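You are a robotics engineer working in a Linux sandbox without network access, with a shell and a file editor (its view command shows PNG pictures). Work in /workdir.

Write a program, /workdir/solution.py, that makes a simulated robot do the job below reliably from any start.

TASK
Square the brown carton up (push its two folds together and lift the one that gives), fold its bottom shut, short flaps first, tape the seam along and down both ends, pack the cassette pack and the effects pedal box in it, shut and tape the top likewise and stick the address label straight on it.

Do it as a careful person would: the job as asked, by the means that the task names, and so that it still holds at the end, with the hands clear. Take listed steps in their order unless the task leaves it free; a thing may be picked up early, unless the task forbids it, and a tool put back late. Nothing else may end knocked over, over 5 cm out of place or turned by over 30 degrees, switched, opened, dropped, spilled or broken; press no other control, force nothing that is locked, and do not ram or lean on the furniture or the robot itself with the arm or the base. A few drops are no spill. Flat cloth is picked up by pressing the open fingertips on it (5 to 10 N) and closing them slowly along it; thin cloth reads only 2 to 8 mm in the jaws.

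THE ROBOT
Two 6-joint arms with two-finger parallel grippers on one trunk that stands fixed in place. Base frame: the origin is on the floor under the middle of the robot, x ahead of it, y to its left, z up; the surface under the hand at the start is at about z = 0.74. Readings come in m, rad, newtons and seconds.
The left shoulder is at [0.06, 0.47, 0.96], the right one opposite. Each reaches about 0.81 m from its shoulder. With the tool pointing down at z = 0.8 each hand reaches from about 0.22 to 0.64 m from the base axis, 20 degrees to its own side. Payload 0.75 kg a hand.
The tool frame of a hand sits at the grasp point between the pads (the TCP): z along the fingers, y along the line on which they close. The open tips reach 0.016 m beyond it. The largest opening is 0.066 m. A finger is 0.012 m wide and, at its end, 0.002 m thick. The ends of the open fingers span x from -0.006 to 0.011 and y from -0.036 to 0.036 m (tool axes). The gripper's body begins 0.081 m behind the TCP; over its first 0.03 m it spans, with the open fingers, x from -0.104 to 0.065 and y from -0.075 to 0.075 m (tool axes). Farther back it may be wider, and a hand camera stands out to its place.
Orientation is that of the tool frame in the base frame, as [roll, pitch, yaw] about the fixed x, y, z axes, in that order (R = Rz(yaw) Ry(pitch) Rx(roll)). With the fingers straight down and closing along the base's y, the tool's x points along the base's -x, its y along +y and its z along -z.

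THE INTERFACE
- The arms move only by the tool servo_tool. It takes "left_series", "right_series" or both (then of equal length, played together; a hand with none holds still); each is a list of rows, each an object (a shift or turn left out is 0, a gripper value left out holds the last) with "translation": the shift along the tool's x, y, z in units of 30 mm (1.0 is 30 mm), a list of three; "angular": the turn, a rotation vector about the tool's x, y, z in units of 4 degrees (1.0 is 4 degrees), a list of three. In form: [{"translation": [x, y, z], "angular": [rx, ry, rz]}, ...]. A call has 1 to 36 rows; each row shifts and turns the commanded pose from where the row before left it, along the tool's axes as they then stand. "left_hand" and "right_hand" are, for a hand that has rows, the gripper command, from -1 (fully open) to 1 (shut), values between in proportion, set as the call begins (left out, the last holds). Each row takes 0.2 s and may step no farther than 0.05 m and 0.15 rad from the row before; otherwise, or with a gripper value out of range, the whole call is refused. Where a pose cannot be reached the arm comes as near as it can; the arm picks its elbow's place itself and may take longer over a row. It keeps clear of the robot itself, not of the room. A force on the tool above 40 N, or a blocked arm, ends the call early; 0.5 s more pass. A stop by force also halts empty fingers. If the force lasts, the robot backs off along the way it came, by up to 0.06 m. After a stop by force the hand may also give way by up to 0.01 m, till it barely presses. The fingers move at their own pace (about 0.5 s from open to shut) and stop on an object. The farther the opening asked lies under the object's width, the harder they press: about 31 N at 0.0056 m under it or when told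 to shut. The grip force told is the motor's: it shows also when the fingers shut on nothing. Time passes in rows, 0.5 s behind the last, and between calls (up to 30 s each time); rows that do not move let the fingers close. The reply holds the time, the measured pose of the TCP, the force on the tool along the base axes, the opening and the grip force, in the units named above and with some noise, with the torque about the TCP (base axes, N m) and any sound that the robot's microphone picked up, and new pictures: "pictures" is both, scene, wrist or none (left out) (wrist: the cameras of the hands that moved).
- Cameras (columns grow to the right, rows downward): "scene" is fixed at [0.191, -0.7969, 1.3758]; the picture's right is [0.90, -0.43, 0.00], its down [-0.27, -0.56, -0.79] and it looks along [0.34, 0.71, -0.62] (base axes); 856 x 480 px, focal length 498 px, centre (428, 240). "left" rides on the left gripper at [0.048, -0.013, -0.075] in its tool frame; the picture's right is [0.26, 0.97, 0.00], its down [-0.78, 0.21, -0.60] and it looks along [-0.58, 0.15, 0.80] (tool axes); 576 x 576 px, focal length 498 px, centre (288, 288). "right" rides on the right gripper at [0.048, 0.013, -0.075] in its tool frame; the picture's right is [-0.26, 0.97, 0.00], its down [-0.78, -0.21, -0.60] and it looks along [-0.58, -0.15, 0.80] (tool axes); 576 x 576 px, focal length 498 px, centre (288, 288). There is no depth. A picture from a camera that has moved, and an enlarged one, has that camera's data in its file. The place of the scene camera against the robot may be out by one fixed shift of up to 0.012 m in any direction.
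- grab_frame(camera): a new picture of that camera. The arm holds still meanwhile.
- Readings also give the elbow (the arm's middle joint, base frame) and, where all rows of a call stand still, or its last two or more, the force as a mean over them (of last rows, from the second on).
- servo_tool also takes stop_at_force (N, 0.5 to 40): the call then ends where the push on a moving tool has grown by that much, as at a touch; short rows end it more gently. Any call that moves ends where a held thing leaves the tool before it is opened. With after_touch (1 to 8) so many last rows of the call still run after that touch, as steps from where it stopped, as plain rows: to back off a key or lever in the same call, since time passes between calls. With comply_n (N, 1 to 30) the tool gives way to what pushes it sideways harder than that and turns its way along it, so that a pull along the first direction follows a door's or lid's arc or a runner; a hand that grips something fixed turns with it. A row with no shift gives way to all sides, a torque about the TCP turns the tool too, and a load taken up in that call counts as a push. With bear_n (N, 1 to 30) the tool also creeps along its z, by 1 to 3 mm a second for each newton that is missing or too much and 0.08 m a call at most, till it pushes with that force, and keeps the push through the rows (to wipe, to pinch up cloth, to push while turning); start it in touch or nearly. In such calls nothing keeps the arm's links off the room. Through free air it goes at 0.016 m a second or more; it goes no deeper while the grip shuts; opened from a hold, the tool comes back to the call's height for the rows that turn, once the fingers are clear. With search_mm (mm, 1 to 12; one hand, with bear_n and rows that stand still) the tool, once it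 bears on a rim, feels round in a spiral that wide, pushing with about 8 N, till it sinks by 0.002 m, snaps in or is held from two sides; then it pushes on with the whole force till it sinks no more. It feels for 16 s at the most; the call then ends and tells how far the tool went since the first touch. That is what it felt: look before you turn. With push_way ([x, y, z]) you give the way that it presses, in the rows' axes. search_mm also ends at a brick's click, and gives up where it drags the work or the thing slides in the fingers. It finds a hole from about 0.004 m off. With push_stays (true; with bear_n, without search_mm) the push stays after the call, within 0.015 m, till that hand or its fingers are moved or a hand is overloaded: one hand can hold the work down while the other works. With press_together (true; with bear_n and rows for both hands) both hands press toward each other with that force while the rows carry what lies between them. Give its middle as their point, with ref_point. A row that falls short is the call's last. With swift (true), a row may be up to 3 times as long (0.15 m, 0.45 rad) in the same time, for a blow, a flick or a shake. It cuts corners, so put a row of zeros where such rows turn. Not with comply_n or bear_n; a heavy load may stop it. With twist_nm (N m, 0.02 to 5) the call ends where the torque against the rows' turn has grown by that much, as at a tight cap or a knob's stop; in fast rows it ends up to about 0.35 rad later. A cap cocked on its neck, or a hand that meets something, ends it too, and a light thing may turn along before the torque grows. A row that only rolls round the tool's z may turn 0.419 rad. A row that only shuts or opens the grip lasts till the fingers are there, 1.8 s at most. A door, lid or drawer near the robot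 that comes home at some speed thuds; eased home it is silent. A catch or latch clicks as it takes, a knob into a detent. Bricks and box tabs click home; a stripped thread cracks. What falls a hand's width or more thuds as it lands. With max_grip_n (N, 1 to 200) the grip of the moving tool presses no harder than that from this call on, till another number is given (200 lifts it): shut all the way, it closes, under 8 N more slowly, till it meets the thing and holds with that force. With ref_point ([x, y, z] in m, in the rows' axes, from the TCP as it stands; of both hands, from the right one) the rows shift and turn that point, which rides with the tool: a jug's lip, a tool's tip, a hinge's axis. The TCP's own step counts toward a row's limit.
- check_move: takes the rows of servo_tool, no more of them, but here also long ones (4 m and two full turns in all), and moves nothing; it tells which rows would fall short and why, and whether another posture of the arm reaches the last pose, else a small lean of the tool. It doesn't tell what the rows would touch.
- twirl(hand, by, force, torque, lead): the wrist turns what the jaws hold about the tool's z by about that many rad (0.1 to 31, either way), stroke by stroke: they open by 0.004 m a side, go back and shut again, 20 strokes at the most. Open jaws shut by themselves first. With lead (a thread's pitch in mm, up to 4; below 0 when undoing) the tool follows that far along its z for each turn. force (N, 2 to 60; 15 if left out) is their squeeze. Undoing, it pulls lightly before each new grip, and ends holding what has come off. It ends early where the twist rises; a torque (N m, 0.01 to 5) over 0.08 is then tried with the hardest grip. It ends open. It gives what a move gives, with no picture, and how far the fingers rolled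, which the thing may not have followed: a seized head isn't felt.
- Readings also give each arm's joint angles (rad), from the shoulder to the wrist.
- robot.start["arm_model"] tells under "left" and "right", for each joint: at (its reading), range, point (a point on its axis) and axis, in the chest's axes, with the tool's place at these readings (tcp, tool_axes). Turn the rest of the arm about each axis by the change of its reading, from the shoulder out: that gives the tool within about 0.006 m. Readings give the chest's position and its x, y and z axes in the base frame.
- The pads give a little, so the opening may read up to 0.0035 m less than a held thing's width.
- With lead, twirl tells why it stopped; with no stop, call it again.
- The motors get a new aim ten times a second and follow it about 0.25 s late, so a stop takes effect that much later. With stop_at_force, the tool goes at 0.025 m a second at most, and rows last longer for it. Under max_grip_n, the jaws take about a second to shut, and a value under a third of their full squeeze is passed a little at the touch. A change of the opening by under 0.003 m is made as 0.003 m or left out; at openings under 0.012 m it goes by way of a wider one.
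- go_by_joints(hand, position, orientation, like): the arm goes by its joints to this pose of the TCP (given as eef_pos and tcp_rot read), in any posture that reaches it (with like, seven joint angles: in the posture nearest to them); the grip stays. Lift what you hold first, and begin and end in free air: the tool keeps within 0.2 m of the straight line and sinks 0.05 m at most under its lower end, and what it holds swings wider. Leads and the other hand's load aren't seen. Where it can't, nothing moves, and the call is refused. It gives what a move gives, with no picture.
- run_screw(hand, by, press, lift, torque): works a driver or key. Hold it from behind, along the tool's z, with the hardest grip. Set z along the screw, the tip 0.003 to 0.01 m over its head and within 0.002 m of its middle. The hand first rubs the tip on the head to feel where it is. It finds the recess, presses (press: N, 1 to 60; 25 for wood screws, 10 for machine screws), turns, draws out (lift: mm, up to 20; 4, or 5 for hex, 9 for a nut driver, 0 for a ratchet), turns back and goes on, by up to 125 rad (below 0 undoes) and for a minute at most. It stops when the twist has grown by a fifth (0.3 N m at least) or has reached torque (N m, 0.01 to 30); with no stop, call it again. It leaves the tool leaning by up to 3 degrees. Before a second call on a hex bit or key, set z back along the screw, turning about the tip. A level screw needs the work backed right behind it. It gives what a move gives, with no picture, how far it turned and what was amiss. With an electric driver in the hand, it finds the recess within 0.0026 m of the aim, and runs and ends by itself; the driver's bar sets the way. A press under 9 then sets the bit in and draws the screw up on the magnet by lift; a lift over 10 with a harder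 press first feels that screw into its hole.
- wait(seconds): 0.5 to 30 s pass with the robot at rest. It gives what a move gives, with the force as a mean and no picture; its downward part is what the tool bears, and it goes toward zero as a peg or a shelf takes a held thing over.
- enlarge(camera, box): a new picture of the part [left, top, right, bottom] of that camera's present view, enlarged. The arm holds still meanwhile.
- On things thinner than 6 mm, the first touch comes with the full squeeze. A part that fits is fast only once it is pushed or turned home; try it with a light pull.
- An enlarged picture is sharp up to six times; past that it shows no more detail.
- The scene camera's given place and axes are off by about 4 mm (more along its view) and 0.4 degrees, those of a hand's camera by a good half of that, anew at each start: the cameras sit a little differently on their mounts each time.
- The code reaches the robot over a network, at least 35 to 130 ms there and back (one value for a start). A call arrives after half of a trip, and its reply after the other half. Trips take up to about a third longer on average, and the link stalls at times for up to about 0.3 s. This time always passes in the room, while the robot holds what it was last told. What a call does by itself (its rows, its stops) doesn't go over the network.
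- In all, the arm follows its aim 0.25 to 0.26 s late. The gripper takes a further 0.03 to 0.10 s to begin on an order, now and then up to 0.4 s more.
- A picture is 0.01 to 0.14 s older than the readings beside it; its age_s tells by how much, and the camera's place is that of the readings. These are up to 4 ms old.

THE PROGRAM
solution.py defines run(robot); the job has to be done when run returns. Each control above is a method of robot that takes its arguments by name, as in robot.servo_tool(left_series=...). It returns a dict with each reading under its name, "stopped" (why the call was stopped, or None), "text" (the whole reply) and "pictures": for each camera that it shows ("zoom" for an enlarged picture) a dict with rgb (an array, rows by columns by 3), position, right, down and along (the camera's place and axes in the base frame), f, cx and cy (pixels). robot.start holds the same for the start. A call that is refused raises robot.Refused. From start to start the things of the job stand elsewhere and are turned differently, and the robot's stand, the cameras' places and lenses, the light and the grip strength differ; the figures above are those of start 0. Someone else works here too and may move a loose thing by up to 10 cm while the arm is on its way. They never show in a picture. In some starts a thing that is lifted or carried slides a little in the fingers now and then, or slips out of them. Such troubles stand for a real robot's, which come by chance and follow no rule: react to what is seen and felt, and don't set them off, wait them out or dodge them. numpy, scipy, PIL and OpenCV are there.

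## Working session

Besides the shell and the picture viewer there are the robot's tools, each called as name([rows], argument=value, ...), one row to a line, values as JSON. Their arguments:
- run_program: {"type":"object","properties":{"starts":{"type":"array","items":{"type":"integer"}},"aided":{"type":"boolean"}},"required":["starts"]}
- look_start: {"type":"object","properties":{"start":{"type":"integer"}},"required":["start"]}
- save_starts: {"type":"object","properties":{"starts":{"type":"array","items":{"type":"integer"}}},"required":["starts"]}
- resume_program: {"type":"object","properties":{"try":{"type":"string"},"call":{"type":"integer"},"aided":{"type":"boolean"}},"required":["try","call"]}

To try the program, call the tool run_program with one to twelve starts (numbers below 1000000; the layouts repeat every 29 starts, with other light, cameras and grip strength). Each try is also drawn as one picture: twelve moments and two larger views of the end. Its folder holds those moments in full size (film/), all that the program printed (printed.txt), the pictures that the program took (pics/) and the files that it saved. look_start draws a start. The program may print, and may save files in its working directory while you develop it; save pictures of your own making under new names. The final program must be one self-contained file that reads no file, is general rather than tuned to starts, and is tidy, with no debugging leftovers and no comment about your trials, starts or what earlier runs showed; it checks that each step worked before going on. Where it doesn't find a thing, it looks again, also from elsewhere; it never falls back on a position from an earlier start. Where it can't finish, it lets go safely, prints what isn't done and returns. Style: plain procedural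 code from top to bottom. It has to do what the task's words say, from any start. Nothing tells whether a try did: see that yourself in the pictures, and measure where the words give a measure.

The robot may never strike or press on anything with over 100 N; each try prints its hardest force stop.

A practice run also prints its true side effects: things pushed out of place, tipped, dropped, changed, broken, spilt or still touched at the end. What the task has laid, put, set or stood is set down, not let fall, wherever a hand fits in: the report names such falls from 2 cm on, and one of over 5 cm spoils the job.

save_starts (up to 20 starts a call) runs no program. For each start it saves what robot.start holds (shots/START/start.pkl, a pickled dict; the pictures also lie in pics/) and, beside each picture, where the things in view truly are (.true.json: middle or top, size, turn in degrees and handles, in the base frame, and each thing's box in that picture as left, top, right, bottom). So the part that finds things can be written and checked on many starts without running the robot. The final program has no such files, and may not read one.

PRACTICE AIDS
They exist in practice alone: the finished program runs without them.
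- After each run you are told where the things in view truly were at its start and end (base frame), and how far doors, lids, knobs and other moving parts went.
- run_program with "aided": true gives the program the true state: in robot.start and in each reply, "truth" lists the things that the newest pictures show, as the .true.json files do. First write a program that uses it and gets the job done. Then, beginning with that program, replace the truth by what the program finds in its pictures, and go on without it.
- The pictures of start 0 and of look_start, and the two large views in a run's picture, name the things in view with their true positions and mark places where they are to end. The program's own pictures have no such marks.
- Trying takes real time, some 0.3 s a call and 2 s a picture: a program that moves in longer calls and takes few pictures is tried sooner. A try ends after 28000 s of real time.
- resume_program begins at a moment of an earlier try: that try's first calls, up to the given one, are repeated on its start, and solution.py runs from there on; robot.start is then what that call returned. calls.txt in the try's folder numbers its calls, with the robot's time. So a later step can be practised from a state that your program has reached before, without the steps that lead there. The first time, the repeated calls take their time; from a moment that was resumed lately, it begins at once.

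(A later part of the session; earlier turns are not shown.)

```bash
cd /workdir && cat f/50_find.py
```

```text
# ---------------------------------------------------------------- the things on the table
# A thing that stands on the table has the pose (x, y, yaw).

CARTON, CASSETTE, PEDAL, LABEL, GUN = 'carton', 'cassette pack', 'effects pedal box', 'label', 'tape gun'
GOODS = {PEDAL: vec(0.105, 0.052, 0.048), CASSETTE: vec(0.112, 0.054, 0.070)}
COLOUR = {PEDAL: 'teal', CASSETTE: 'orange'}
LABEL_LENGTH, LABEL_WIDTH, FEEDER_TOP = 0.114, 0.076, 0.815
LONG, SHORT, FLAP = 0.21, 0.15, 0.075                  # the carton's walls and flaps
ROLL, ROLLER, ROLLER_RADIUS = vec(0.0365, 0.01, 0), vec(0.1415, -0.051, 0), 0.0115
HANDLE = vec(-0.153, -0.03, -0.014), vec(-0.023, -0.004, 0.014)
GUN_HEIGHT = 0.769
GOOD_FIT = 0.12


def axes_of(pose, z=TABLE):
    return at_height(pose, z), about_axis(2, np.radians(pose[2]))


def boxes_of(name, pose):
    """The boxes that the arms keep clear of. The label points to its free end."""
    if name in GOODS:
        corners = [(GOODS[name] * vec(-0.5, -0.5, 0), GOODS[name] * vec(0.5, 0.5, 1))]
    elif name == LABEL:
        corners = [((-0.087, -0.061, 0), (0.035, 0.061, 0.073))]
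    elif name == GUN:
        return gun_boxes(*axes_of(pose, GUN_HEIGHT))
    else:
        corners = [((-LONG / 2, -0.126, 0), (LONG / 2 + SHORT, 0.126, 0.009))]
    return [block(*axes_of(pose), low, high) for low, high in corners]


def gun_boxes(p, R):
    return [block(p, R, *corners) for corners in (HANDLE, ((-0.02, -0.05, -0.028), (0.085, 0.06, 0.028)),
                                                  ((0.085, -0.063, -0.028), (0.153, -0.005, 0.028)))]


def circle(middle, radius, count):
    return middle + radius * vec([heading(a) for a in np.arange(count) * 360 / count])


def gun_model():
    handle = faces_of(block(np.zeros(3), np.eye(3), HANDLE[0] + 0.002, HANDLE[1] - 0.002))
    faces, lines = [handle], [outline(handle), outline(circle(ROLL + UP * 0.025, 0.038, 16))]
    for middle, radius, half, count in ((ROLL, 0.053, 0.024, 24), (ROLLER, ROLLER_RADIUS, 0.026, 8)):
        rim = circle(middle - UP * half, radius, count)
        lines += [outline(rim), outline(rim + 2 * half * UP)]
        caps = rim[(np.arange(count // 2)[:, None] + [0, 1, count // 2, count // 2 + 1]) % count]
        faces += [[face(a, b - a, 2 * half * UP) for a, b in outline(rim)], caps, caps + 2 * half * UP]
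    return np.vstack(faces), np.vstack(lines)


def flat_model():
    """The upper layer of the flat carton: fold A is at -x, and fold C, which gives, at +x."""
    a, slot, c = -LONG / 2, SHORT - LONG / 2, LONG / 2 + SHORT
    lines = [[(a - 0.001, -0.047, 0.008), (a - 0.001, 0.047, 0.008)], [(c + 0.001, -0.05, 0.011), (c + 0.001, 0.05, 0.011)]]
    for side, (start, end, hinge, low, high) in product((1, -1), ((a + 0.003, slot - 0.003, 0.047, 0.008, 0.012),
                                                                  (slot + 0.002, c - 0.002, 0.0505, 0.015, 0.011))):
        flap = face(vec(start, side * hinge, low), vec(end - start, 0, high - low), vec(0, side * FLAP, 0))
        lines += list(outline(flap)[1:])
    return face(vec(a, -0.125, 0), vec(c - a, 0, 0), vec(0, 0.25, 0))[None] + UP * TABLE, vec(lines) + UP * TABLE


def model_of(name):
    """The faces and lines of a thing that stands at (0, 0, 0)."""
    if name == GUN:
        return [part + UP * GUN_HEIGHT for part in gun_model()]
    if name == CARTON:
        return flat_model()
    if name == LABEL:
        faces = face(vec(-LABEL_LENGTH / 2, -LABEL_WIDTH / 2, FEEDER_TOP), vec(LABEL_LENGTH, 0, 0),
                     vec(0, LABEL_WIDTH, 0))[None]
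    else:
        faces = faces_of(boxes_of(name, np.zeros(3))[0])
    return faces, outline(faces)


def shape_of(name):
    faces, lines = model_of(name)
    return lambda pose: (placed(faces, pose), placed(lines, pose))


def colour_maps(view):
    red, yellow, bright = np.moveaxis(tints(view.rgb) - S.table_tint[view.camera], -1, 0)
    pixel = view.f / max(norm(view.p - vec(0.5, -0.1, TABLE)), 0.35)
    dips = cv2.morphologyEx(bright.astype('f4'), cv2.MORPH_BLACKHAT, np.ones((2 * int(0.006 * pixel) + 1,) * 2))
    brown = cv2.GaussianBlur(ramp(np.abs(red), 0.25, 0.12) * ramp(np.abs(yellow), 0.3, 0.15), (0, 0), 0.008 * pixel)
    maps = {'orange': ramp(red, 0.2, 0.32) * ramp(red, 0.8, 0.62) * ramp(yellow, -0.25, -0.12),
            'red': ramp(red, 0.4, 0.6) * ramp(yellow, -0.02, -0.15),
            'teal': ramp(red, -0.42, -0.56),
            'white': ramp(bright, 0.15, 0.4) * ramp(yellow, -0.1, -0.2),
            'dark': ramp(bright, -0.15, -0.4) * ramp(yellow, -0.15, -0.28) * ramp(red, 0.1, -0.05),
            'brown': brown,
            'table': ramp(yellow, -0.17, -0.08),
            'slot': 3 * cv2.GaussianBlur(ramp(dips, 0.1, 0.45) * ramp(brown, 0.4, 0.6), (0, 0), 0.004 * pixel)}
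    return {colour: values.astype('f4') for colour, values in maps.items()}


def colour_marks(name):
    """Groups of points on and around a thing: (colour, points, weight of the group)."""
    if name in GOODS:
        colour, (a, b, c) = COLOUR[name], GOODS[name]
        body = grid(np.linspace(-0.46, 0.46, 6) * a, vec(-0.42, 0, 0.42) * b, TABLE + vec(0.1, 0.5, 0.95) * c)
        return [(colour, body, 1.3), (colour, circle(UP * (TABLE + c / 2), 0.09, 12), -0.7)]
    if name == LABEL:
        around = np.vstack([grid(np.linspace(-0.07, 0.01, 5), (-0.048, 0.048), [FEEDER_TOP]),
                            grid([-0.068], np.linspace(-0.04, 0.04, 6), [FEEDER_TOP])])
        sheet = grid(np.linspace(-0.052, 0.052, 7), np.linspace(-0.034, 0.034, 5), [FEEDER_TOP])
        return [('white', sheet, 0.7), ('dark', around, 0.5), ('white', around, -0.5), ('dark', sheet, -0.3)]
    if name == GUN:
        handle = grid(np.linspace(-0.148, -0.028, 10), (-0.024, -0.01), [GUN_HEIGHT + 0.01])
        top = ROLL + UP * (GUN_HEIGHT + 0.025)
        return [('red', handle, 0.5), ('red', np.vstack([circle(top, 0.015, 4), circle(top, 0.032, 10)]), 0.5),
                ('red', circle(top, 0.047, 10), -0.4)]
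    across, slot = np.r_[np.linspace(0.056, 0.12, 6), -np.linspace(0.056, 0.12, 6)], SHORT - LONG / 2
    beside = np.vstack([grid((slot - 0.02, slot + 0.02), across[::2], [TABLE + 0.012]),
                        grid([slot], (-0.15, -0.025, 0, 0.025, 0.15), [TABLE + 0.012])])
    sheet = grid(np.linspace(-0.09, 0.24, 5), (-0.11, 0, 0.11), [TABLE + 0.012])
    return [('slot', grid([slot], across, [TABLE + 0.012]), 0.8), ('slot', beside, -1), ('brown', sheet, 0.3)]


def colours(view):
    if not hasattr(view, 'colours'):
        view.colours = colour_maps(view)
    return view.colours


def resembles(view, name, pose):
    """Whether what the picture shows of a thing at this pose has its colours. None if it shows too little."""
    marks = []
    for colour, points, weight in colour_marks(name):
        seen = visible(view, placed(points, pose), np.zeros((0, 4, 3)), name)
        if seen.mean() >= 0.3:
            marks.append((colours(view)[colour], points[seen], weight))
    if sum(weight for _, _, weight in marks if weight > 0) < 0.5:
        return None
    return match(view, marks, pose) / sum(weight for _, _, weight in marks if weight > 0) > 0.4


def spot(view, name, low=(0.2, -0.8, -180), high=(0.8, 0.42, 180)):
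    """Searches a picture for a thing by its colours and then by its edges. None if it is not there."""
    def allowed(poses):
        points = poses * vec(1, 1, 0) + UP * (TABLE + 0.03)
        gaps = [box_distance(points, box) for other in (GUN, 'leaflet') if other != name
                for box in S.things.get(other, [])]
        return (np.min(gaps, 0) > 0.02) & (poses[:, 0] > S.near_edge) & (poses[:, 1] < S.left_edge)

    marks = [(colours(view)[colour], points, weight) for colour, points, weight in colour_marks(name)]
    guesses = [scan(view, marks, low, high, allowed)[0]]
    if name in GOODS:
        guesses += [guesses[0] + vec(0, 0, by) for by in (-25, 25)]
    if name == CARTON:
        guesses.append(vec(*placed(vec([[2 * SHORT - LONG, 0, 0]]), guesses[0])[0, :2], wrap(guesses[0][2] + 180)))
    pose, _, quality = best_fit([view], shape_of(name), guesses, (0.008, 0.008, 6), name)
    return pose if quality > GOOD_FIT and resembles(view, name, pose) else None


def table_edges(view):
    """The x of the table's near edge and the y of its left edge."""
    def edge(places, points_at):
        shares = []
        for place in places:
            points = np.vstack([points_at(place + step) for step in (-0.02, -0.01, 0.01, 0.02)])
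            pixels = project(view, points)
            seen = (inside(view, pixels) & ~behind_arms(view, points)).reshape(4, -1).all(0)
            table = sample(colours(view)['table'], pixels).reshape(4, -1)[:, seen]
            shares.append(vec(-1, -1, 1, 1) @ table.sum(1) / (seen.sum() + 3) / 2)
        return places[np.argmax(np.abs(shares))] if np.abs(shares).max() > 0.25 else None

    near = edge(np.arange(0.14, 0.4, 0.004), lambda x: grid([x], np.arange(-0.6, 0.2, 0.02), [TABLE]))
    left = edge(np.arange(0.2, 0.5, 0.004), lambda y: grid(np.arange(0.36, 0.9, 0.015), [y], [TABLE]))
    return near or 0.3, left or 0.3


def note(name, pose):
    S.pose[name], S.things[name] = vec(pose), boxes_of(name, pose)


def is_free(h):
    return not len(S.carried[h]) and not S.force[h].any()


def view_from(h, target, way, far=0.3):
    """Takes the hand's camera to a place that lies this way from the target. None if it cannot get there."""
    options = [q for _ in range(300)
               for q in postures(h, *looking(h, target + unit(unit(way) + S.rng.normal(0, 0.2, 3)) * far, target,
                                             S.rng.uniform(0, 360))) if slack(h, q) > 0.15]
    for q in sorted(options, key=lambda q: norm(q - S.q[h]))[:80]:
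        if clearance(h, q, width=WIDE)[0] > S.gap + 0.01 and route(h, q) is not None:
            travel(h, q)
            grip(h, WIDE)
            return picture(h)
    return None


def table_views(first):
    """Pictures of the table, one after the other: from the scene camera, then from the free hands."""
    yield first
    free = [h for h in HANDS if is_free(h)]
    for h in free:
        park(h)
    yield picture(SCENE)
    for h, x, y in ((RIGHT, 0.48, -0.55), (LEFT, 0.5, 0.15), (RIGHT, 0.48, -0.2), (LEFT, 0.38, 0.05),
                    (LEFT, 0.6, 0.25), (RIGHT, 0.4, -0.68), (RIGHT, 0.6, -0.45)):
        view = view_from(h, vec(x, y, TABLE), UP, 0.42) if h in free else None
        if view:
            yield view
            park(h)


def locate(name, first=None):
    """Searches the whole table for a thing."""
    for view in table_views(first or picture(SCENE)):
        pose = spot(view, name)
        if pose is not None:
            return note(name, pose)
    raise Trouble(f'the {name} was not found')


def look_again(name, *hands):
    """Brings a thing's pose up to date from close by, and searches for the thing if it has gone."""
    def refit(guess, spread):
        pose, score, quality = fit(views, shape_of(name), guess, spread, name)
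        verdicts = [resembles(view, name, pose) for view in views]
        agreed = any(verdicts) or all(verdict is None for verdict in verdicts)
        return score * agreed, quality * agreed, pose

    before, span = S.pose[name], vec(0.13, 0.13, 180)
    views = [picture(h) for h in hands] + [close_up(S.things[name][0][0], 0.25 if name in (CARTON, GUN) else 0.16)]
    found = [refit(before, (0.006, 0.006, 4))]
    if found[0][1] < 2 * GOOD_FIT:
        spotted = [spot(view, name, before - span, before + span) for view in views]
        found += [refit(pose, (0.003, 0.003, 2)) for pose in spotted if pose is not None]
    _, quality, pose = max(found, key=lambda option: option[0])
    if quality > (GOOD_FIT if name == CARTON else 1.5 * GOOD_FIT):
        return note(name, pose)
    for h in hands:
        back_off(h)
    locate(name)


def back_off(h, by=0.06, along=0.5):
    """Draws the hand back along its fingers and up, if it has room for that."""
    p, R = aim(h)
    for share in (along, 0.5, 0.2, 0):
        way = unit(UP * (1 - share) - R[:, 2] * share)
        plan = follow(h, S.goal[h], line((p, R), (p + way * by, R), 0.012, 6))
        if way[2] > -0.05 and plan is not None and clearance(h, plan[-1], [*S.things, 'arm', 'table'])[0] > 0.004:
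            move(h, (p + way * by, R), step=0.012)
            return True
    return False


def survey():
    view = picture(SCENE)
    S.near_edge, S.left_edge = table_edges(view)
    for name in (GUN, CARTON, LABEL, *GOODS):
        locate(name, view)
    del S.things['unseen']
    S.gap = 0.02


# ---------------------------------------------------------------- the opened carton
# Lying on its side, it has the pose (x, y, yaw, opening angle). Standing, it has the pose
# (x, y, yaw, shear, and the angles of its four upper flaps), and its rim is at S.rim.
# It then has the axes d (from end B to end A) and f (from the near wall to the far one).

NEAR, END_A, FAR, END_B = 4, 5, 6, 7
HALF_LONG, HALF_SHORT, END = 0.1067, 0.0767, 0.1085     # to the hinges, and to the outside of an end
BOARD = 0.0035
BOTTOM_UP, UPRIGHT, FLOOR = 0.913, 0.8395, 0.748


def tube(corners, axis, angles, lower_flaps):
    faces = []
    for (a, b), hinge, angle in zip(outline(vec(corners)), (0.0505, 0.047) * 2, angles):
        along = unit(b - a)
        inward = np.cross(axis, along)
        inward = inward * np.sign(inward @ (np.mean(corners, 0) - a))
        a2, width = a + along * 0.004, b - a - along * 0.008
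        faces += [face(a - axis * 0.0505, b - a, axis * (0.0505 + hinge)),
                  face(a2 + axis * hinge - (inward * cos(angle) - axis * sin(angle)) * 0.001 * sin(angle), width,
                       FLAP * (axis * cos(angle) + inward * sin(angle)))]
        if lower_flaps:
            faces.append(face(a2 - axis * hinge, width, -axis * FLAP))
    faces = vec(faces)
    per_wall = faces.reshape(4, -1, 4, 3)
    lines = [outline(per_wall[:, 0])[k::4] for k in ((1,) if lower_flaps else (0, 1))]
    return faces, np.vstack(lines + [outline(per_wall[:, 1:])[k::4] for k in (1, 2, 3)] + [outline(per_wall[:, 1])[::4]])


def lying(pose):
    o, R = axes_of(pose, TABLE + 0.001)
    u, wall = R[:, 0] * (LONG / 2 + 0.002), (R[:, 0] * cos(pose[3]) + UP * sin(pose[3])) * (SHORT + 0.005)
    return tube([o - u, o + u, o + u + wall, o - u + wall], -R[:, 1], [0] * 4, True)


def standing(pose):
    c, d = at_height(pose, S.rim - 0.047), heading(pose[2]) * (HALF_LONG + 0.001)
    f = heading(pose[2] - 90 + pose[3]) * (HALF_SHORT + 0.001)
    return tube([c - d - f, c + d - f, c + d + f, c - d + f], UP, pose[4:], S.rim == BOTTOM_UP)


def note_carton(pose):
    S.pose[CARTON] = pose = vec(pose)
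    o, R = axes_of(pose)
    points = ((lying if len(pose) == 4 else standing)(pose)[0].reshape(-1, 3) - o) @ R
    S.things[CARTON] = [block(o, R, points.min(0) - 0.001, points.max(0) + 0.003)]
    if len(pose) > 4:
        S.c, S.d, S.f = at_height(pose, S.rim), R[:, 0], -R[:, 1]


def on_carton(s, w, z):
    """A place along d, along f and above the rim."""
    return S.c + S.d * s + S.f * w + UP * z


def is_taped():
    return len(S.pose[CARTON]) > 4 and S.rim in S.taped


def look_at_carton(*hands, expect=None):
    """Brings the opened carton's pose up to date. expect gives the angles that should have changed."""
    guess = S.pose[CARTON].copy()
    shape, spread = (lying, vec(0.006, 0.006, 3, 4)) if len(guess) == 4 else (standing, vec(0.006, 0.006, 3, 1, *[3] * 4))
    if is_taped():
        spread[4:] = 0.001
    for k, angle in (expect or {}).items():
        guess[k] = angle
    views = [picture(h) for h in hands] + [close_up(S.things[CARTON][0][0], 0.23)]
    near = [guess] + [guess + np.pad(by, (0, len(guess) - 3)) for by in grid((-0.015, 0.015), (-0.015, 0.015), [0])]
    pose, _, quality = best_fit(views, shape, near, spread, CARTON)
    if quality < GOOD_FIT:
        around = grid(*[np.linspace(-0.1, 0.1, 9)] * 2, (-12, 0, 12))
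        pose, _, quality = best_fit(views, shape, guess + np.pad(around, ((0, 0), (0, len(guess) - 3))), spread, CARTON)
    for h in HANDS:
        view = view_from(h, S.things[CARTON][0][0], UP, 0.4) if quality < GOOD_FIT and is_free(h) else None
        if view:
            views.append(view)
            pose, _, quality = best_fit([view], shape, guess + np.pad(around, ((0, 0), (0, len(guess) - 3))), spread, CARTON)
    if quality < GOOD_FIT:
        raise Trouble('the carton was not found')
    for k in expect or {}:
        tries = [np.r_[pose[:k], angle, pose[k + 1:]] for angle in np.arange(2, 125, 12)]
        pose = best_fit(views, shape, [pose] + tries, np.where(np.arange(len(pose)) == k, 4, spread / 4), CARTON)[0]
    note_carton(fit(views, shape, pose, spread / 2, CARTON)[0] if expect else pose)
    return S.pose[CARTON]




def carton_views(point, way):
    """Pictures of a place on the carton that faces this way: from the scene camera, then from the free hands."""
    if unit(corrected(S.scene).p - point) @ way > 0.3:
        yield close_up(point, 0.15)
    for h in sorted(HANDS, key=lambda h: norm(point + way - SHOULDER[h])):
        view = view_from(h, point, way + 0.7 * UP, 0.28) if is_free(h) else None
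        if view:
            yield view


def sight_of(points, way):
    """A picture that shows most of these points on the carton, and which of them it shows."""
    for view in carton_views(points.mean(0), way):
        seen = visible(view, points, standing(S.pose[CARTON])[0], CARTON)
        if seen.mean() > 0.7:
            return view, seen
    raise Trouble('no camera can see that part of the carton')


def patch(s, w, z):
    return vec([on_carton(*point) for point in product(s, w, z)])


def is_packed(name):
    """Whether the colour of one of the goods shows inside the carton."""
    top = FLOOR + GOODS[name][2] - S.rim
    points = patch(np.linspace(-0.09, 0.09, 19), np.linspace(-0.06, 0.06, 13), [top])
    view, seen = sight_of(points, UP)
    return sample(colours(view)[COLOUR[name]], project(view, points[seen])).sum() > 12


def tape_share(points, way):
    """How much of a line of points on the carton is yellower than the card on both sides of it."""
    rows = vec([points + S.f * w for w in (-0.045, 0, 0.045)])
    view, seen = sight_of(rows.reshape(-1, 3), way)
    seen, yellow = seen.reshape(3, -1), sample(tints(view.rgb)[..., 1], project(view, rows))
    return (yellow[1][seen[1]] > np.median(yellow[::2][seen[::2]]) + 0.15).mean()


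def tape_shares():
    """How much tape there is along the seam and down each end."""
    along, down = np.linspace(-0.095, 0.095, 12), np.linspace(-0.03, -0.008, 5)
    shares = [tape_share(patch(along, (-0.008, 0.008), [TOP]), UP)]
    return shares + [tape_share(patch([END * side], (-0.008, 0.008), down), S.d * side) for side in (1, -1)]
```

```bash
cd /workdir && cat f/55_poses.py f/58_places.py
```

```text
# ---------------------------------------------------------------- poses of the hands at the lying carton

def pinning(pose, inward, z):
    """The left fingertips at the near edge of the lowest flap."""
    o, (u, v, _) = axes_of(pose)[0], axes_of(pose)[1].T
    side = -unit(v + 0.35 * u)
    return poised(o + u * 0.025 + v * (inward - 0.1255) + UP * z, frame(lean(side, 46), np.cross(UP, side)))


def lifting(pose, angle, radius=0.135):
    """The right hand, open round fold C, with its lower fingertip on the wall that swings up."""
    o, (u, v, _) = axes_of(pose)[0], axes_of(pose)[1].T
    tip = o + u * LONG / 2 - v * 0.02 + radius * (u * cos(angle) + UP * sin(angle))
    return poised(tip + UP * 0.001, frame(lean(u, 50), -v), y=-0.034)


def lifting_arc(pose, start, end):
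    return [lifting(pose, angle) for angle in np.linspace(start, end, 2 + int(abs(end - start) / 8))]


def sliding(start, end):
    """Poses of the flat carton on its way to another one. It shifts first and turns later."""
    def middle(pose):
        return heading(pose[2])[:2] * SHORT / 2

    a, b = start[:2] + middle(start), end[:2] + middle(end)
    poses = [vec(*(a + (b - a) * t * (2 - t)), start[2] + wrap(end[2] - start[2]) * t) for t in np.linspace(0, 1, 8)]
    return [pose - np.r_[middle(pose), 0] for pose in poses]


def dragging(pose, roll, z=0.0, force=0.0):
    """The right hand's open fingertips on the middle of the flat carton."""
    middle = at_height(pose, TABLE + 2 * BOARD + z) + heading(pose[2]) * SHORT / 2
    return (*poised(middle, frame(-UP, heading(pose[2] + roll))), -UP * force)


def dragging_way(start, end, roll):
    return [dragging(start, roll, 0.05), *(dragging(pose, roll, 0, 8) for pose in sliding(start, end))]


def raising(pose, site):
    """The right hand pinches the upper wall of the squared carton and stands it at the site, bottom up."""
    o, (u, v, _) = axes_of(pose)[0], axes_of(pose)[1].T
    half, level = (u * cos(pose[3]) + UP * sin(pose[3])) * HALF_SHORT, frame(v, u)
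    middle = o + UP * BOARD / 2 + half
    poses = [(middle + half - v * back + UP * z, turn(-u, pitch) @ level)
             for back, z, pitch in ((0.16, 0.025, 12), (0.13, 0, 6), (0.09, 0, 0), (0.058, 0, 0))]
    for t in np.r_[np.linspace(0, 1, 11), 1]:
        tilt = 90 * min(1.25 * t, 1)
        Q = turn(UP, wrap(site[2] - pose[2]) * t) @ turn(-u, tilt)
        over = middle + (at_height(site, 0) - middle) * t + heading(-120) * 0.075 * sin(180 * t)
        z = TABLE + 0.1255 * sin(tilt) + 0.0785 * cos(tilt) + 0.02 * (len(poses) < 15) + 0.025 * sin(180 * t)
        poses.append((at_height(over, z) + Q @ (half - v * 0.058), Q @ level))
    return poses


# ---------------------------------------------------------------- poses of the hands at the standing carton

TOP = 0.005                # the outside of the shut long flaps, above the rim
FLAP_SIDE = {NEAR: -1, FAR: 1}
CREASE = [(-0.055, 0.09, 35), (-0.02, 0.062, 35), (0.005, 0.062, 35), (0.02, 0.057, 35), (0.042, 0.04, 25),
          (0.048, 0, 22), (0.05, -0.03, 22)]
POKE = [(-0.05, 0.11), (-0.02, 0.062), (0.005, 0.062), (0.025, 0.057), (0.045, 0.038), (0.055, 0.01), (0.055, -0.01)]
UNPOKE = [(0.05, 0.005), (0.03, 0.02), (-0.005, 0.04), (-0.04, 0.06)]
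SWING = 78
TAPE_EXIT = [(0.15, 0.03, 55), (0.09, 0.06, 58), (-0.04, 0.1, 70)]


def bracing(z, flap_angle=0.0):
    """The right hand astride the near wall or, higher up, astride its flap."""
    return poised(on_carton(-0.045, np.clip(z, 0, FLAP) * sin(flap_angle) - HALF_SHORT, z), frame(-UP, S.d))


def creasing(inward, z, slant, opening=WIDE):
    """The left hand astride end A, with its inner fingertip at this place."""
    return poised(on_carton(HALF_LONG - inward, -0.037, z), frame(lean(S.d, slant), S.f), y=opening / 2)


def pinching(flap, inward, out, angle=None):
    """The left hand on a long flap, from end A."""
    hinge = on_carton(HALF_LONG - inward, FLAP_SIDE[flap] * HALF_SHORT, BOARD)
    upright = poised(hinge + UP * out, frame(lean(S.d, 80), -UP))
    return turned(upright, hinge, -FLAP_SIDE[flap] * S.d, S.pose[CARTON][flap] if angle is None else angle)


def swinging(flap, start, end):
    return [pinching(flap, 0.03, 0.057, angle) for angle in np.linspace(start, end, 2 + int(abs(end - start) / 8))]


def poking(inward, z):
    """The right hand's shut fingertips over end B."""
    side = unit(-S.d - S.f * np.clip((0.045 - inward) * 7, 0, 0.6))
    return poised(on_carton(inward - HALF_LONG, -0.012, z), frame(lean(side, 50), -UP))


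def holding(s, z):
    """The left hand with a fingertip on each long flap."""
    return poised(on_carton(s, 0, TOP + z), frame(lean(S.d, 46), -UP), x=0.008)


def steadying(out, z):
    """The left hand's shut fingertips on the far long flap, beside the tape's way."""
    side = unit(S.d + S.f)
    return poised(on_carton(0.05, 0.042, TOP + 0.001 + z) + side * out, frame(lean(side, 58), -UP))


def gun_grip(pose, z=0.0):
    p, R = axes_of(pose, GUN_HEIGHT + z)
    return p + R @ vec(-0.043, -0.017, -0.004), frame(lean(-R[:, 0], 40), R[:, 0])


def with_gun(p, R, force=NO_FORCE):
    """The hand's pose that puts the gun at this place."""
    hand = R @ S.gun[1].T
    return p - hand @ S.gun[0], hand, force


def taping(s, z, rise, along=0.0, up=0.0):
    """The gun's roller at s and z over the seam, with the handle rising toward end A, and a force."""
    R = frame(-S.f, -S.d * cos(rise) - UP * sin(rise))
    return with_gun(on_carton(s, 0, TOP + z) - R @ ROLLER, R, S.d * along + UP * up)


def tape_way():
    at, r = END + ROLLER_RADIUS, ROLLER_RADIUS
    return [taping(*key) for key in ((-0.17, 0.05, 80), (-0.15, -0.02, 110), (-at, -0.055, 125), (-at, -0.01, 125),
                                     (-0.098, 0.02, 80), (0.01, r, 70), (0.098, r, 45), (at + 0.012, 0.012, 38),
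                                     (at, -0.055, 25), (at, -0.055, 55), (0.148, -0.065, 55), *TAPE_EXIT)]


def clamping(h, middle, yaw, roll, gap=0.0, force=0.0):
    """The hands on the two ends: the right one is the pivot, and the left one rolls the carton."""
    d = heading(yaw)
    if h == LEFT:
        across = turn(d, roll - 25) @ UP
        R = frame(-d * cos(6 * across[2]) - across * sin(6 * across[2]), across)
    else:
        side = unit(UP - np.cross(d, UP))
        R = frame(d * cos(33) - side * sin(33), np.cross(d, side) * -np.sign(np.cross(d, side)[2]))
    return (*poised(middle - SIDE[h] * d * (END + gap + 0.001), R, x=0.001), SIDE[h] * d * force)


def flip_keys(pose, site):
    """The middle (x, y, z), yaw, roll, gap and force of the clamp that turns the carton over."""
    here, there, yaw = pose[:2], site[:2], pose[2] + wrap(site[2] - pose[2])
    return [(*here, 0.848, pose[2], 0, 0.012, 0), (*here, 0.848, pose[2], 0, 0, 0), (*here, 0.848, pose[2], 0, 0, 10),
            (*here, 0.88, pose[2], 0, 0, 10), *[(*there, 0.91, yaw, roll, 0, 10) for roll in range(0, -181, -20)],
            (*there, 0.8105, yaw, -180, 0, 10), (*there, 0.8105, yaw, -180, 0, 0), (*there, 0.8105, yaw, -180, 0.02, 0)]


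def flip_poses(h, keys):
    return [clamping(h, vec(key[:3]), *key[3:]) for key in keys]


LOAD_GRIP, LOAD_LIFT = {PEDAL: 0.047, CASSETTE: 0.066}, 0.225
LOAD_WAY = {PEDAL: [(-0.055, 0.19, 19, 15), (-0.062, 0.04, 19, 15), (-0.062, 0.012, 19, 27), (-0.062, 0.001, 19, 27)],
            CASSETTE: [(0.008, 0.19, 0, 15), (0.008, 0.03, 0, 15), (0.008, 0.006, 0, 27), (-0.003, 0.006, 0, 27),
                       (-0.003, -0.001, 0, 27)]}


def loading_grip(name, pose, z=0.0):
    """The right hand on one of the goods. It leans toward the robot, and more so high up."""
    u = heading(pose[2]) * np.sign(heading(pose[2]) @ S.f)
    return at_height(pose, TABLE + LOAD_GRIP[name] + z) + u * 0.02, frame(lean(-u, 27 + 20 * (z > 0.1)), -UP)


def loading(name, s, z, tilt, slant):
    """One of the goods over the carton's floor, tilted about a lower edge so that the hand fits in."""
    edge = at_height(on_carton(s, 0.035, 0), FLOOR + z) + S.d * np.sign(tilt) * GOODS[name][1] / 2
    level = at_height(on_carton(s, 0.035, 0), FLOOR + z + LOAD_GRIP[name]), frame(lean(-S.f, slant), -UP)
    return turned(level, edge, -S.f, tilt)


def loading_way(name):
    return [loading(name, *key) for key in LOAD_WAY[name]]


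def carrying(name, pose, slant, z=0.0):
    """A hand on the top of one of the goods, leaning along it. A far lean has the camera below."""
    u = heading(pose[2])
    p = at_height(pose, TABLE + GOODS[name][2] - 0.015 + z) + u * 0.02 * sin(slant)
    return p, frame(lean(u, slant), u * np.sign(slant - 30))


LABEL_SIDE = -0.034
LAY = [(0.03, 0.11), (0.027, 0.07), (0.027, 0.055), (0.035, 0.035), (0.041, 0.02), (0.043, 0.01)]


def label_grip(point, along, pitch, skew):
    """The left hand on the label's free end, from where the label runs along this way."""
    R = frame(lean(-along, 90 - pitch), np.cross(UP, along))
    return poised(point, R @ turn(vec(0, 1, 0), skew))


def peeling(pose, skew):
    along = -heading(pose[2])
    end = at_height(pose, FEEDER_TOP) - along * (LABEL_LENGTH / 2 - 0.013)
    return [label_grip(end - along * back + UP * z, along, 15, skew)
            for back, z in ((0.05, 0.05), (0.03, 0), (0, 0), (0.01, 0.003), (0.03, 0.01), (0.06, 0.02), (0.11, 0.04))]


def laying(s, z, skew):
    return label_grip(on_carton(s, LABEL_SIDE, TOP + z), -S.d, 25, skew)


def dabbing(s, z):
    """The right hand's half open fingertips on the label."""
    return poised(on_carton(s, LABEL_SIDE, TOP + z), frame(lean(-S.d, 8), -S.d))


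# ---------------------------------------------------------------- choosing places
# A move is (hand, opening, poses).

LOOSE = (CARTON, *GOODS)


def nominal_gun():
    (p, R), (p2, R2) = gun_grip(np.zeros(3)), axes_of(np.zeros(3), GUN_HEIGHT)
    R = turn(R[:, 1], 2) @ R
    return R.T @ (p2 - p), R.T @ R2


def squaring_moves(pose):
    return [(LEFT, 0, [pinning(pose, -0.016, 0.035), pinning(pose, -0.016, 0), pinning(pose, 0.01, 0.003)]),
            (RIGHT, WIDE, [moved(lifting(pose, 0, 0.17), UP * 0.05), lifting(pose, 0, 0.17), *lifting_arc(pose, 0, 145)]),
            (RIGHT, WIDE, raising(vec(*pose[:3], 90), S.site))]


def working_moves(site):
    """What the hands do with the carton when it stands at the site."""
    moves = [(h, WIDE * (h == LEFT), flip_poses(h, flip_keys(site, site))) for h in HANDS]
    for rim in (BOTTOM_UP, UPRIGHT):
        S.c, S.d, S.f = at_height(site, rim), heading(site[2]), heading(site[2] - 90)
        moves += [(LEFT, 0.04, [pinching(flap, -0.05, 0.075, 0), *swinging(flap, 0, SWING)]) for flap in FLAP_SIDE]
        moves += [(RIGHT, 0.033, [bracing(0.09), bracing(-0.007)]), (LEFT, WIDE, [creasing(*key) for key in CREASE]),
                  (RIGHT, 0, [poking(*key) for key in POKE]), (LEFT, WIDE, [holding(0.1, 0.09), holding(0.06, 0)]),
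                  (LEFT, 0, [steadying(0.05, 0.04), steadying(0, 0)]), (RIGHT, 0.03, tape_way())]
    moves += [(RIGHT, WIDE, loading_way(name)) for name in GOODS]
    return moves + [(LEFT, 0.01, [laying(*key, 0) for key in LAY]), (RIGHT, 0.04, [dabbing(-0.05, 0.04), dabbing(0.05, 0)])]


def best_plan(h, opening, poses, skip):
    """The best postures for a move, and their worth: it is below 0 where the move leaves no margin."""
    def plan_worth(plan):
        return min(ease(h, plan) - 0.1, 10 * (clearance(h, plan, (*skip, 'arm', 'table'), opening).min() - 0.008),
                   5 * (0.598 - norm(links(h, plan)[3] - SHOULDER[h]).max()))
    return max(((plan, plan_worth(plan)) for plan in plans(h, poses)), key=lambda found: found[1], default=(None, -1))


def worth(moves, skip=LOOSE):
    return min(best_plan(*move_, skip)[1] for move_ in moves)


def swept(moves):
    """The balls near the table that the arms fill in these moves."""
    balls = []
    for h, opening, poses in moves:
        plan = best_plan(h, opening, poses, LOOSE)[0]
        if plan is not None:
            centres, radii = arm_balls(h, plan, opening)
            balls += list(np.column_stack([centres.reshape(-1, 3), np.tile(radii, len(plan))]))
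    return vec([ball for ball in balls if ball[2] - ball[3] < TABLE + 0.1]).reshape(-1, 4)


def lying_balls(pose, angles):
    """Points all over the lying carton, as it is opened to these angles."""
    faces = np.vstack([lying(vec(*pose[:3], angle))[0] for angle in angles])
    shares = grid(*[np.linspace(0, 1, 6)] * 2)
    points = faces[:, :1] + shares @ (faces[:, [1, 3]] - faces[:, :1])
    return np.pad(points.reshape(-1, 3), ((0, 0), (0, 1)))


def gap_to(balls, boxes):
    return min((box_distance(balls[:, :3], box) - balls[:, 3]).min() for box in boxes)


def fixed_boxes():
    return [box for name, boxes in S.things.items() if name not in LOOSE for box in boxes]


def edge_gap(points):
    """How far the points stay within the table's edges."""
    return min(points[:, 0].min() - S.near_edge, S.left_edge - points[:, 1].max())


def site_balls(site):
    return balls_in(block(*axes_of(site), (-END, -0.1, 0), (END, 0.1, 0.1)), 0.02)


def choose_site():
    """The place at which both hands work best on the standing carton."""
    def site_worth(site):
        corners = placed(grid((-END, END), (-HALF_SHORT, HALF_SHORT), [0]), site)
        return min(worth(working_moves(site)), 10 * (edge_gap(corners) + 0.015),
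                   10 * (gap_to(site_balls(site), fixed_boxes()) - 0.01))

    S.gun = nominal_gun()
    S.site = max(grid((0.42, 0.44, 0.45, 0.46, 0.475), (-0.12, -0.135, -0.15), (124, 130)), key=site_worth)


def squaring_room(pose):
    """The room for the left fingertips on the table, and for the walls as they are folded over."""
    return min(edge_gap(placed(vec([[0.025, -0.142, 0]]), pose)) - 0.003,
               gap_to(lying_balls(pose, (0, 100, 120, 138)), fixed_boxes()))


def best_pose(value, low, high, count):
    """Searches a range for the pose of the highest value. value(pose, best) may cut a hopeless case short."""
    best = (-np.inf, None)
    for k in range(count):
        near = 2 * k > count and best[1] is not None
        pose = best[1] + S.rng.normal(0, 1.5 - k / count, 3) * vec(0.01, 0.01, 4) if near else S.rng.uniform(low, high)
        best = max(best, (value(pose, best[0]), pose), key=lambda found: found[0])
    return best


def dragging_roll(start, end):
    """The best roll of the right hand for sliding the flat carton, after its worth."""
    return max((worth([(RIGHT, WIDE, dragging_way(start, end, roll))]), roll) for roll in (0, 90, 180, 270))


def squaring_place():
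    """The pose at which to open the flat carton: its present one if that will do."""
    def margin(pose):
        return min(squaring_room(pose), worth(squaring_moves(pose)) / 10 + 0.004, 0.02)

    def value(pose, best):
        cost = norm(pose[:2] - start[:2]) / 50 + abs(wrap(pose[2] - start[2])) / 25000
        if min(squaring_room(pose), 0.02) - cost < best or not postures(LEFT, *pinning(pose, 0.01, 0)):
            return -np.inf
        way = np.vstack([lying_balls(step, [0]) for step in sliding(start, pose)[2:]])
        found = min(margin(pose), gap_to(way, fixed_boxes()) + 0.005)
        return (min(found, dragging_roll(start, pose)[0] / 10 + 0.015) if found - cost > best else found) - cost

    start = S.pose[CARTON]
    if margin(start) > 0.009:
        return start
    found, pose = best_pose(value, (0.41, -0.22, -128), (0.52, -0.05, -90), 500)
    return pose if found > margin(start) + 0.002 else start


def carrying_way(name, end, hands=HANDS):
    """The best way to move one of the goods: (worth, hand, slant, turn at the start, turn at the end)."""
    best, start = (-1,), S.pose[name]
    for slant in (0, 14, 28, 42, 55):
        for h, a, b in product(hands, (0, 180), (0, 180)):
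            keys = ((start, a, 0), (start, a, 0.07), (end, b, 0.07), (end, b, 0))
            poses = [carrying(name, pose + vec(0, 0, by), slant, z) for pose, by, z in keys]
            if all(postures(h, *pose) for pose in poses):
                twist = abs(wrap(end[2] + b - start[2] - a))
                best = max(best, (min(worth([(h, WIDE, poses)], [name]), 0.12) - twist / 5000, h, slant, a, b))
        if best[0] > 0.06:
            break
    return best


def room_at(name, pose, zone):
    """How far one of the goods would stay from the zone (balls), the other things and the table's edges."""
    box = boxes_of(name, pose)[0]
    corners = faces_of(box).reshape(-1, 3)
    others = [other for key, boxes in S.things.items() if key != name for other in boxes]
    return min(gap_to(zone, [box]), gap_to(balls_in(box, 0.012), others) - 0.01, edge_gap(corners) + 0.01)


def loading_worth(name, pose):
    poses = [loading_grip(name, pose), loading_grip(name, pose, LOAD_LIFT)]
    value = worth([(RIGHT, WIDE, poses)], [name])
    return min(value, worth([(RIGHT, WIDE, poses + loading_way(name))])) if value > -1 else value


def new_place(name, zone, for_loading=False):
    """A place outside the zone to which one of the goods can be moved, and the margin that it leaves."""
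    def value(pose, best):
        cost = 0.02 * norm(pose[:2] - S.pose[name][:2])
        margin = 0.02 if for_loading else 0.03
        for limit in (lambda: room_at(name, pose, zone),
                      lambda: loading_worth(name, pose) / 10 + 0.008 if for_loading else 1,
                      lambda: carrying_way(name, pose, hands)[0] / 10 + 0.02):
            if margin - cost > best:
                margin = min(margin, limit())
        return margin - cost

    hands = [h for h in HANDS if carrying_way(name, S.pose[name], [h])[0] > -0.1]
    if not hands:
        raise Trouble(f'the {name} is out of reach')
    low, high = -0.05 if hands == [LEFT] else -0.75, 0.16 if for_loading else S.left_edge
    return best_pose(value, (S.near_edge, low, -90), (0.62, high, 90), 1200)


def label_skew():
    """The angle at which the left hand best takes the label and lays it on."""
    def skew_worth(skew):
        return min(worth([(LEFT, 0.03, peeling(S.pose[LABEL], skew))], [LABEL]),
                   worth([(LEFT, 0, [laying(*key, skew) for key in LAY])]), 0.12) - abs(skew) / 1000
    return max(range(-45, 46, 15), key=skew_worth)
```

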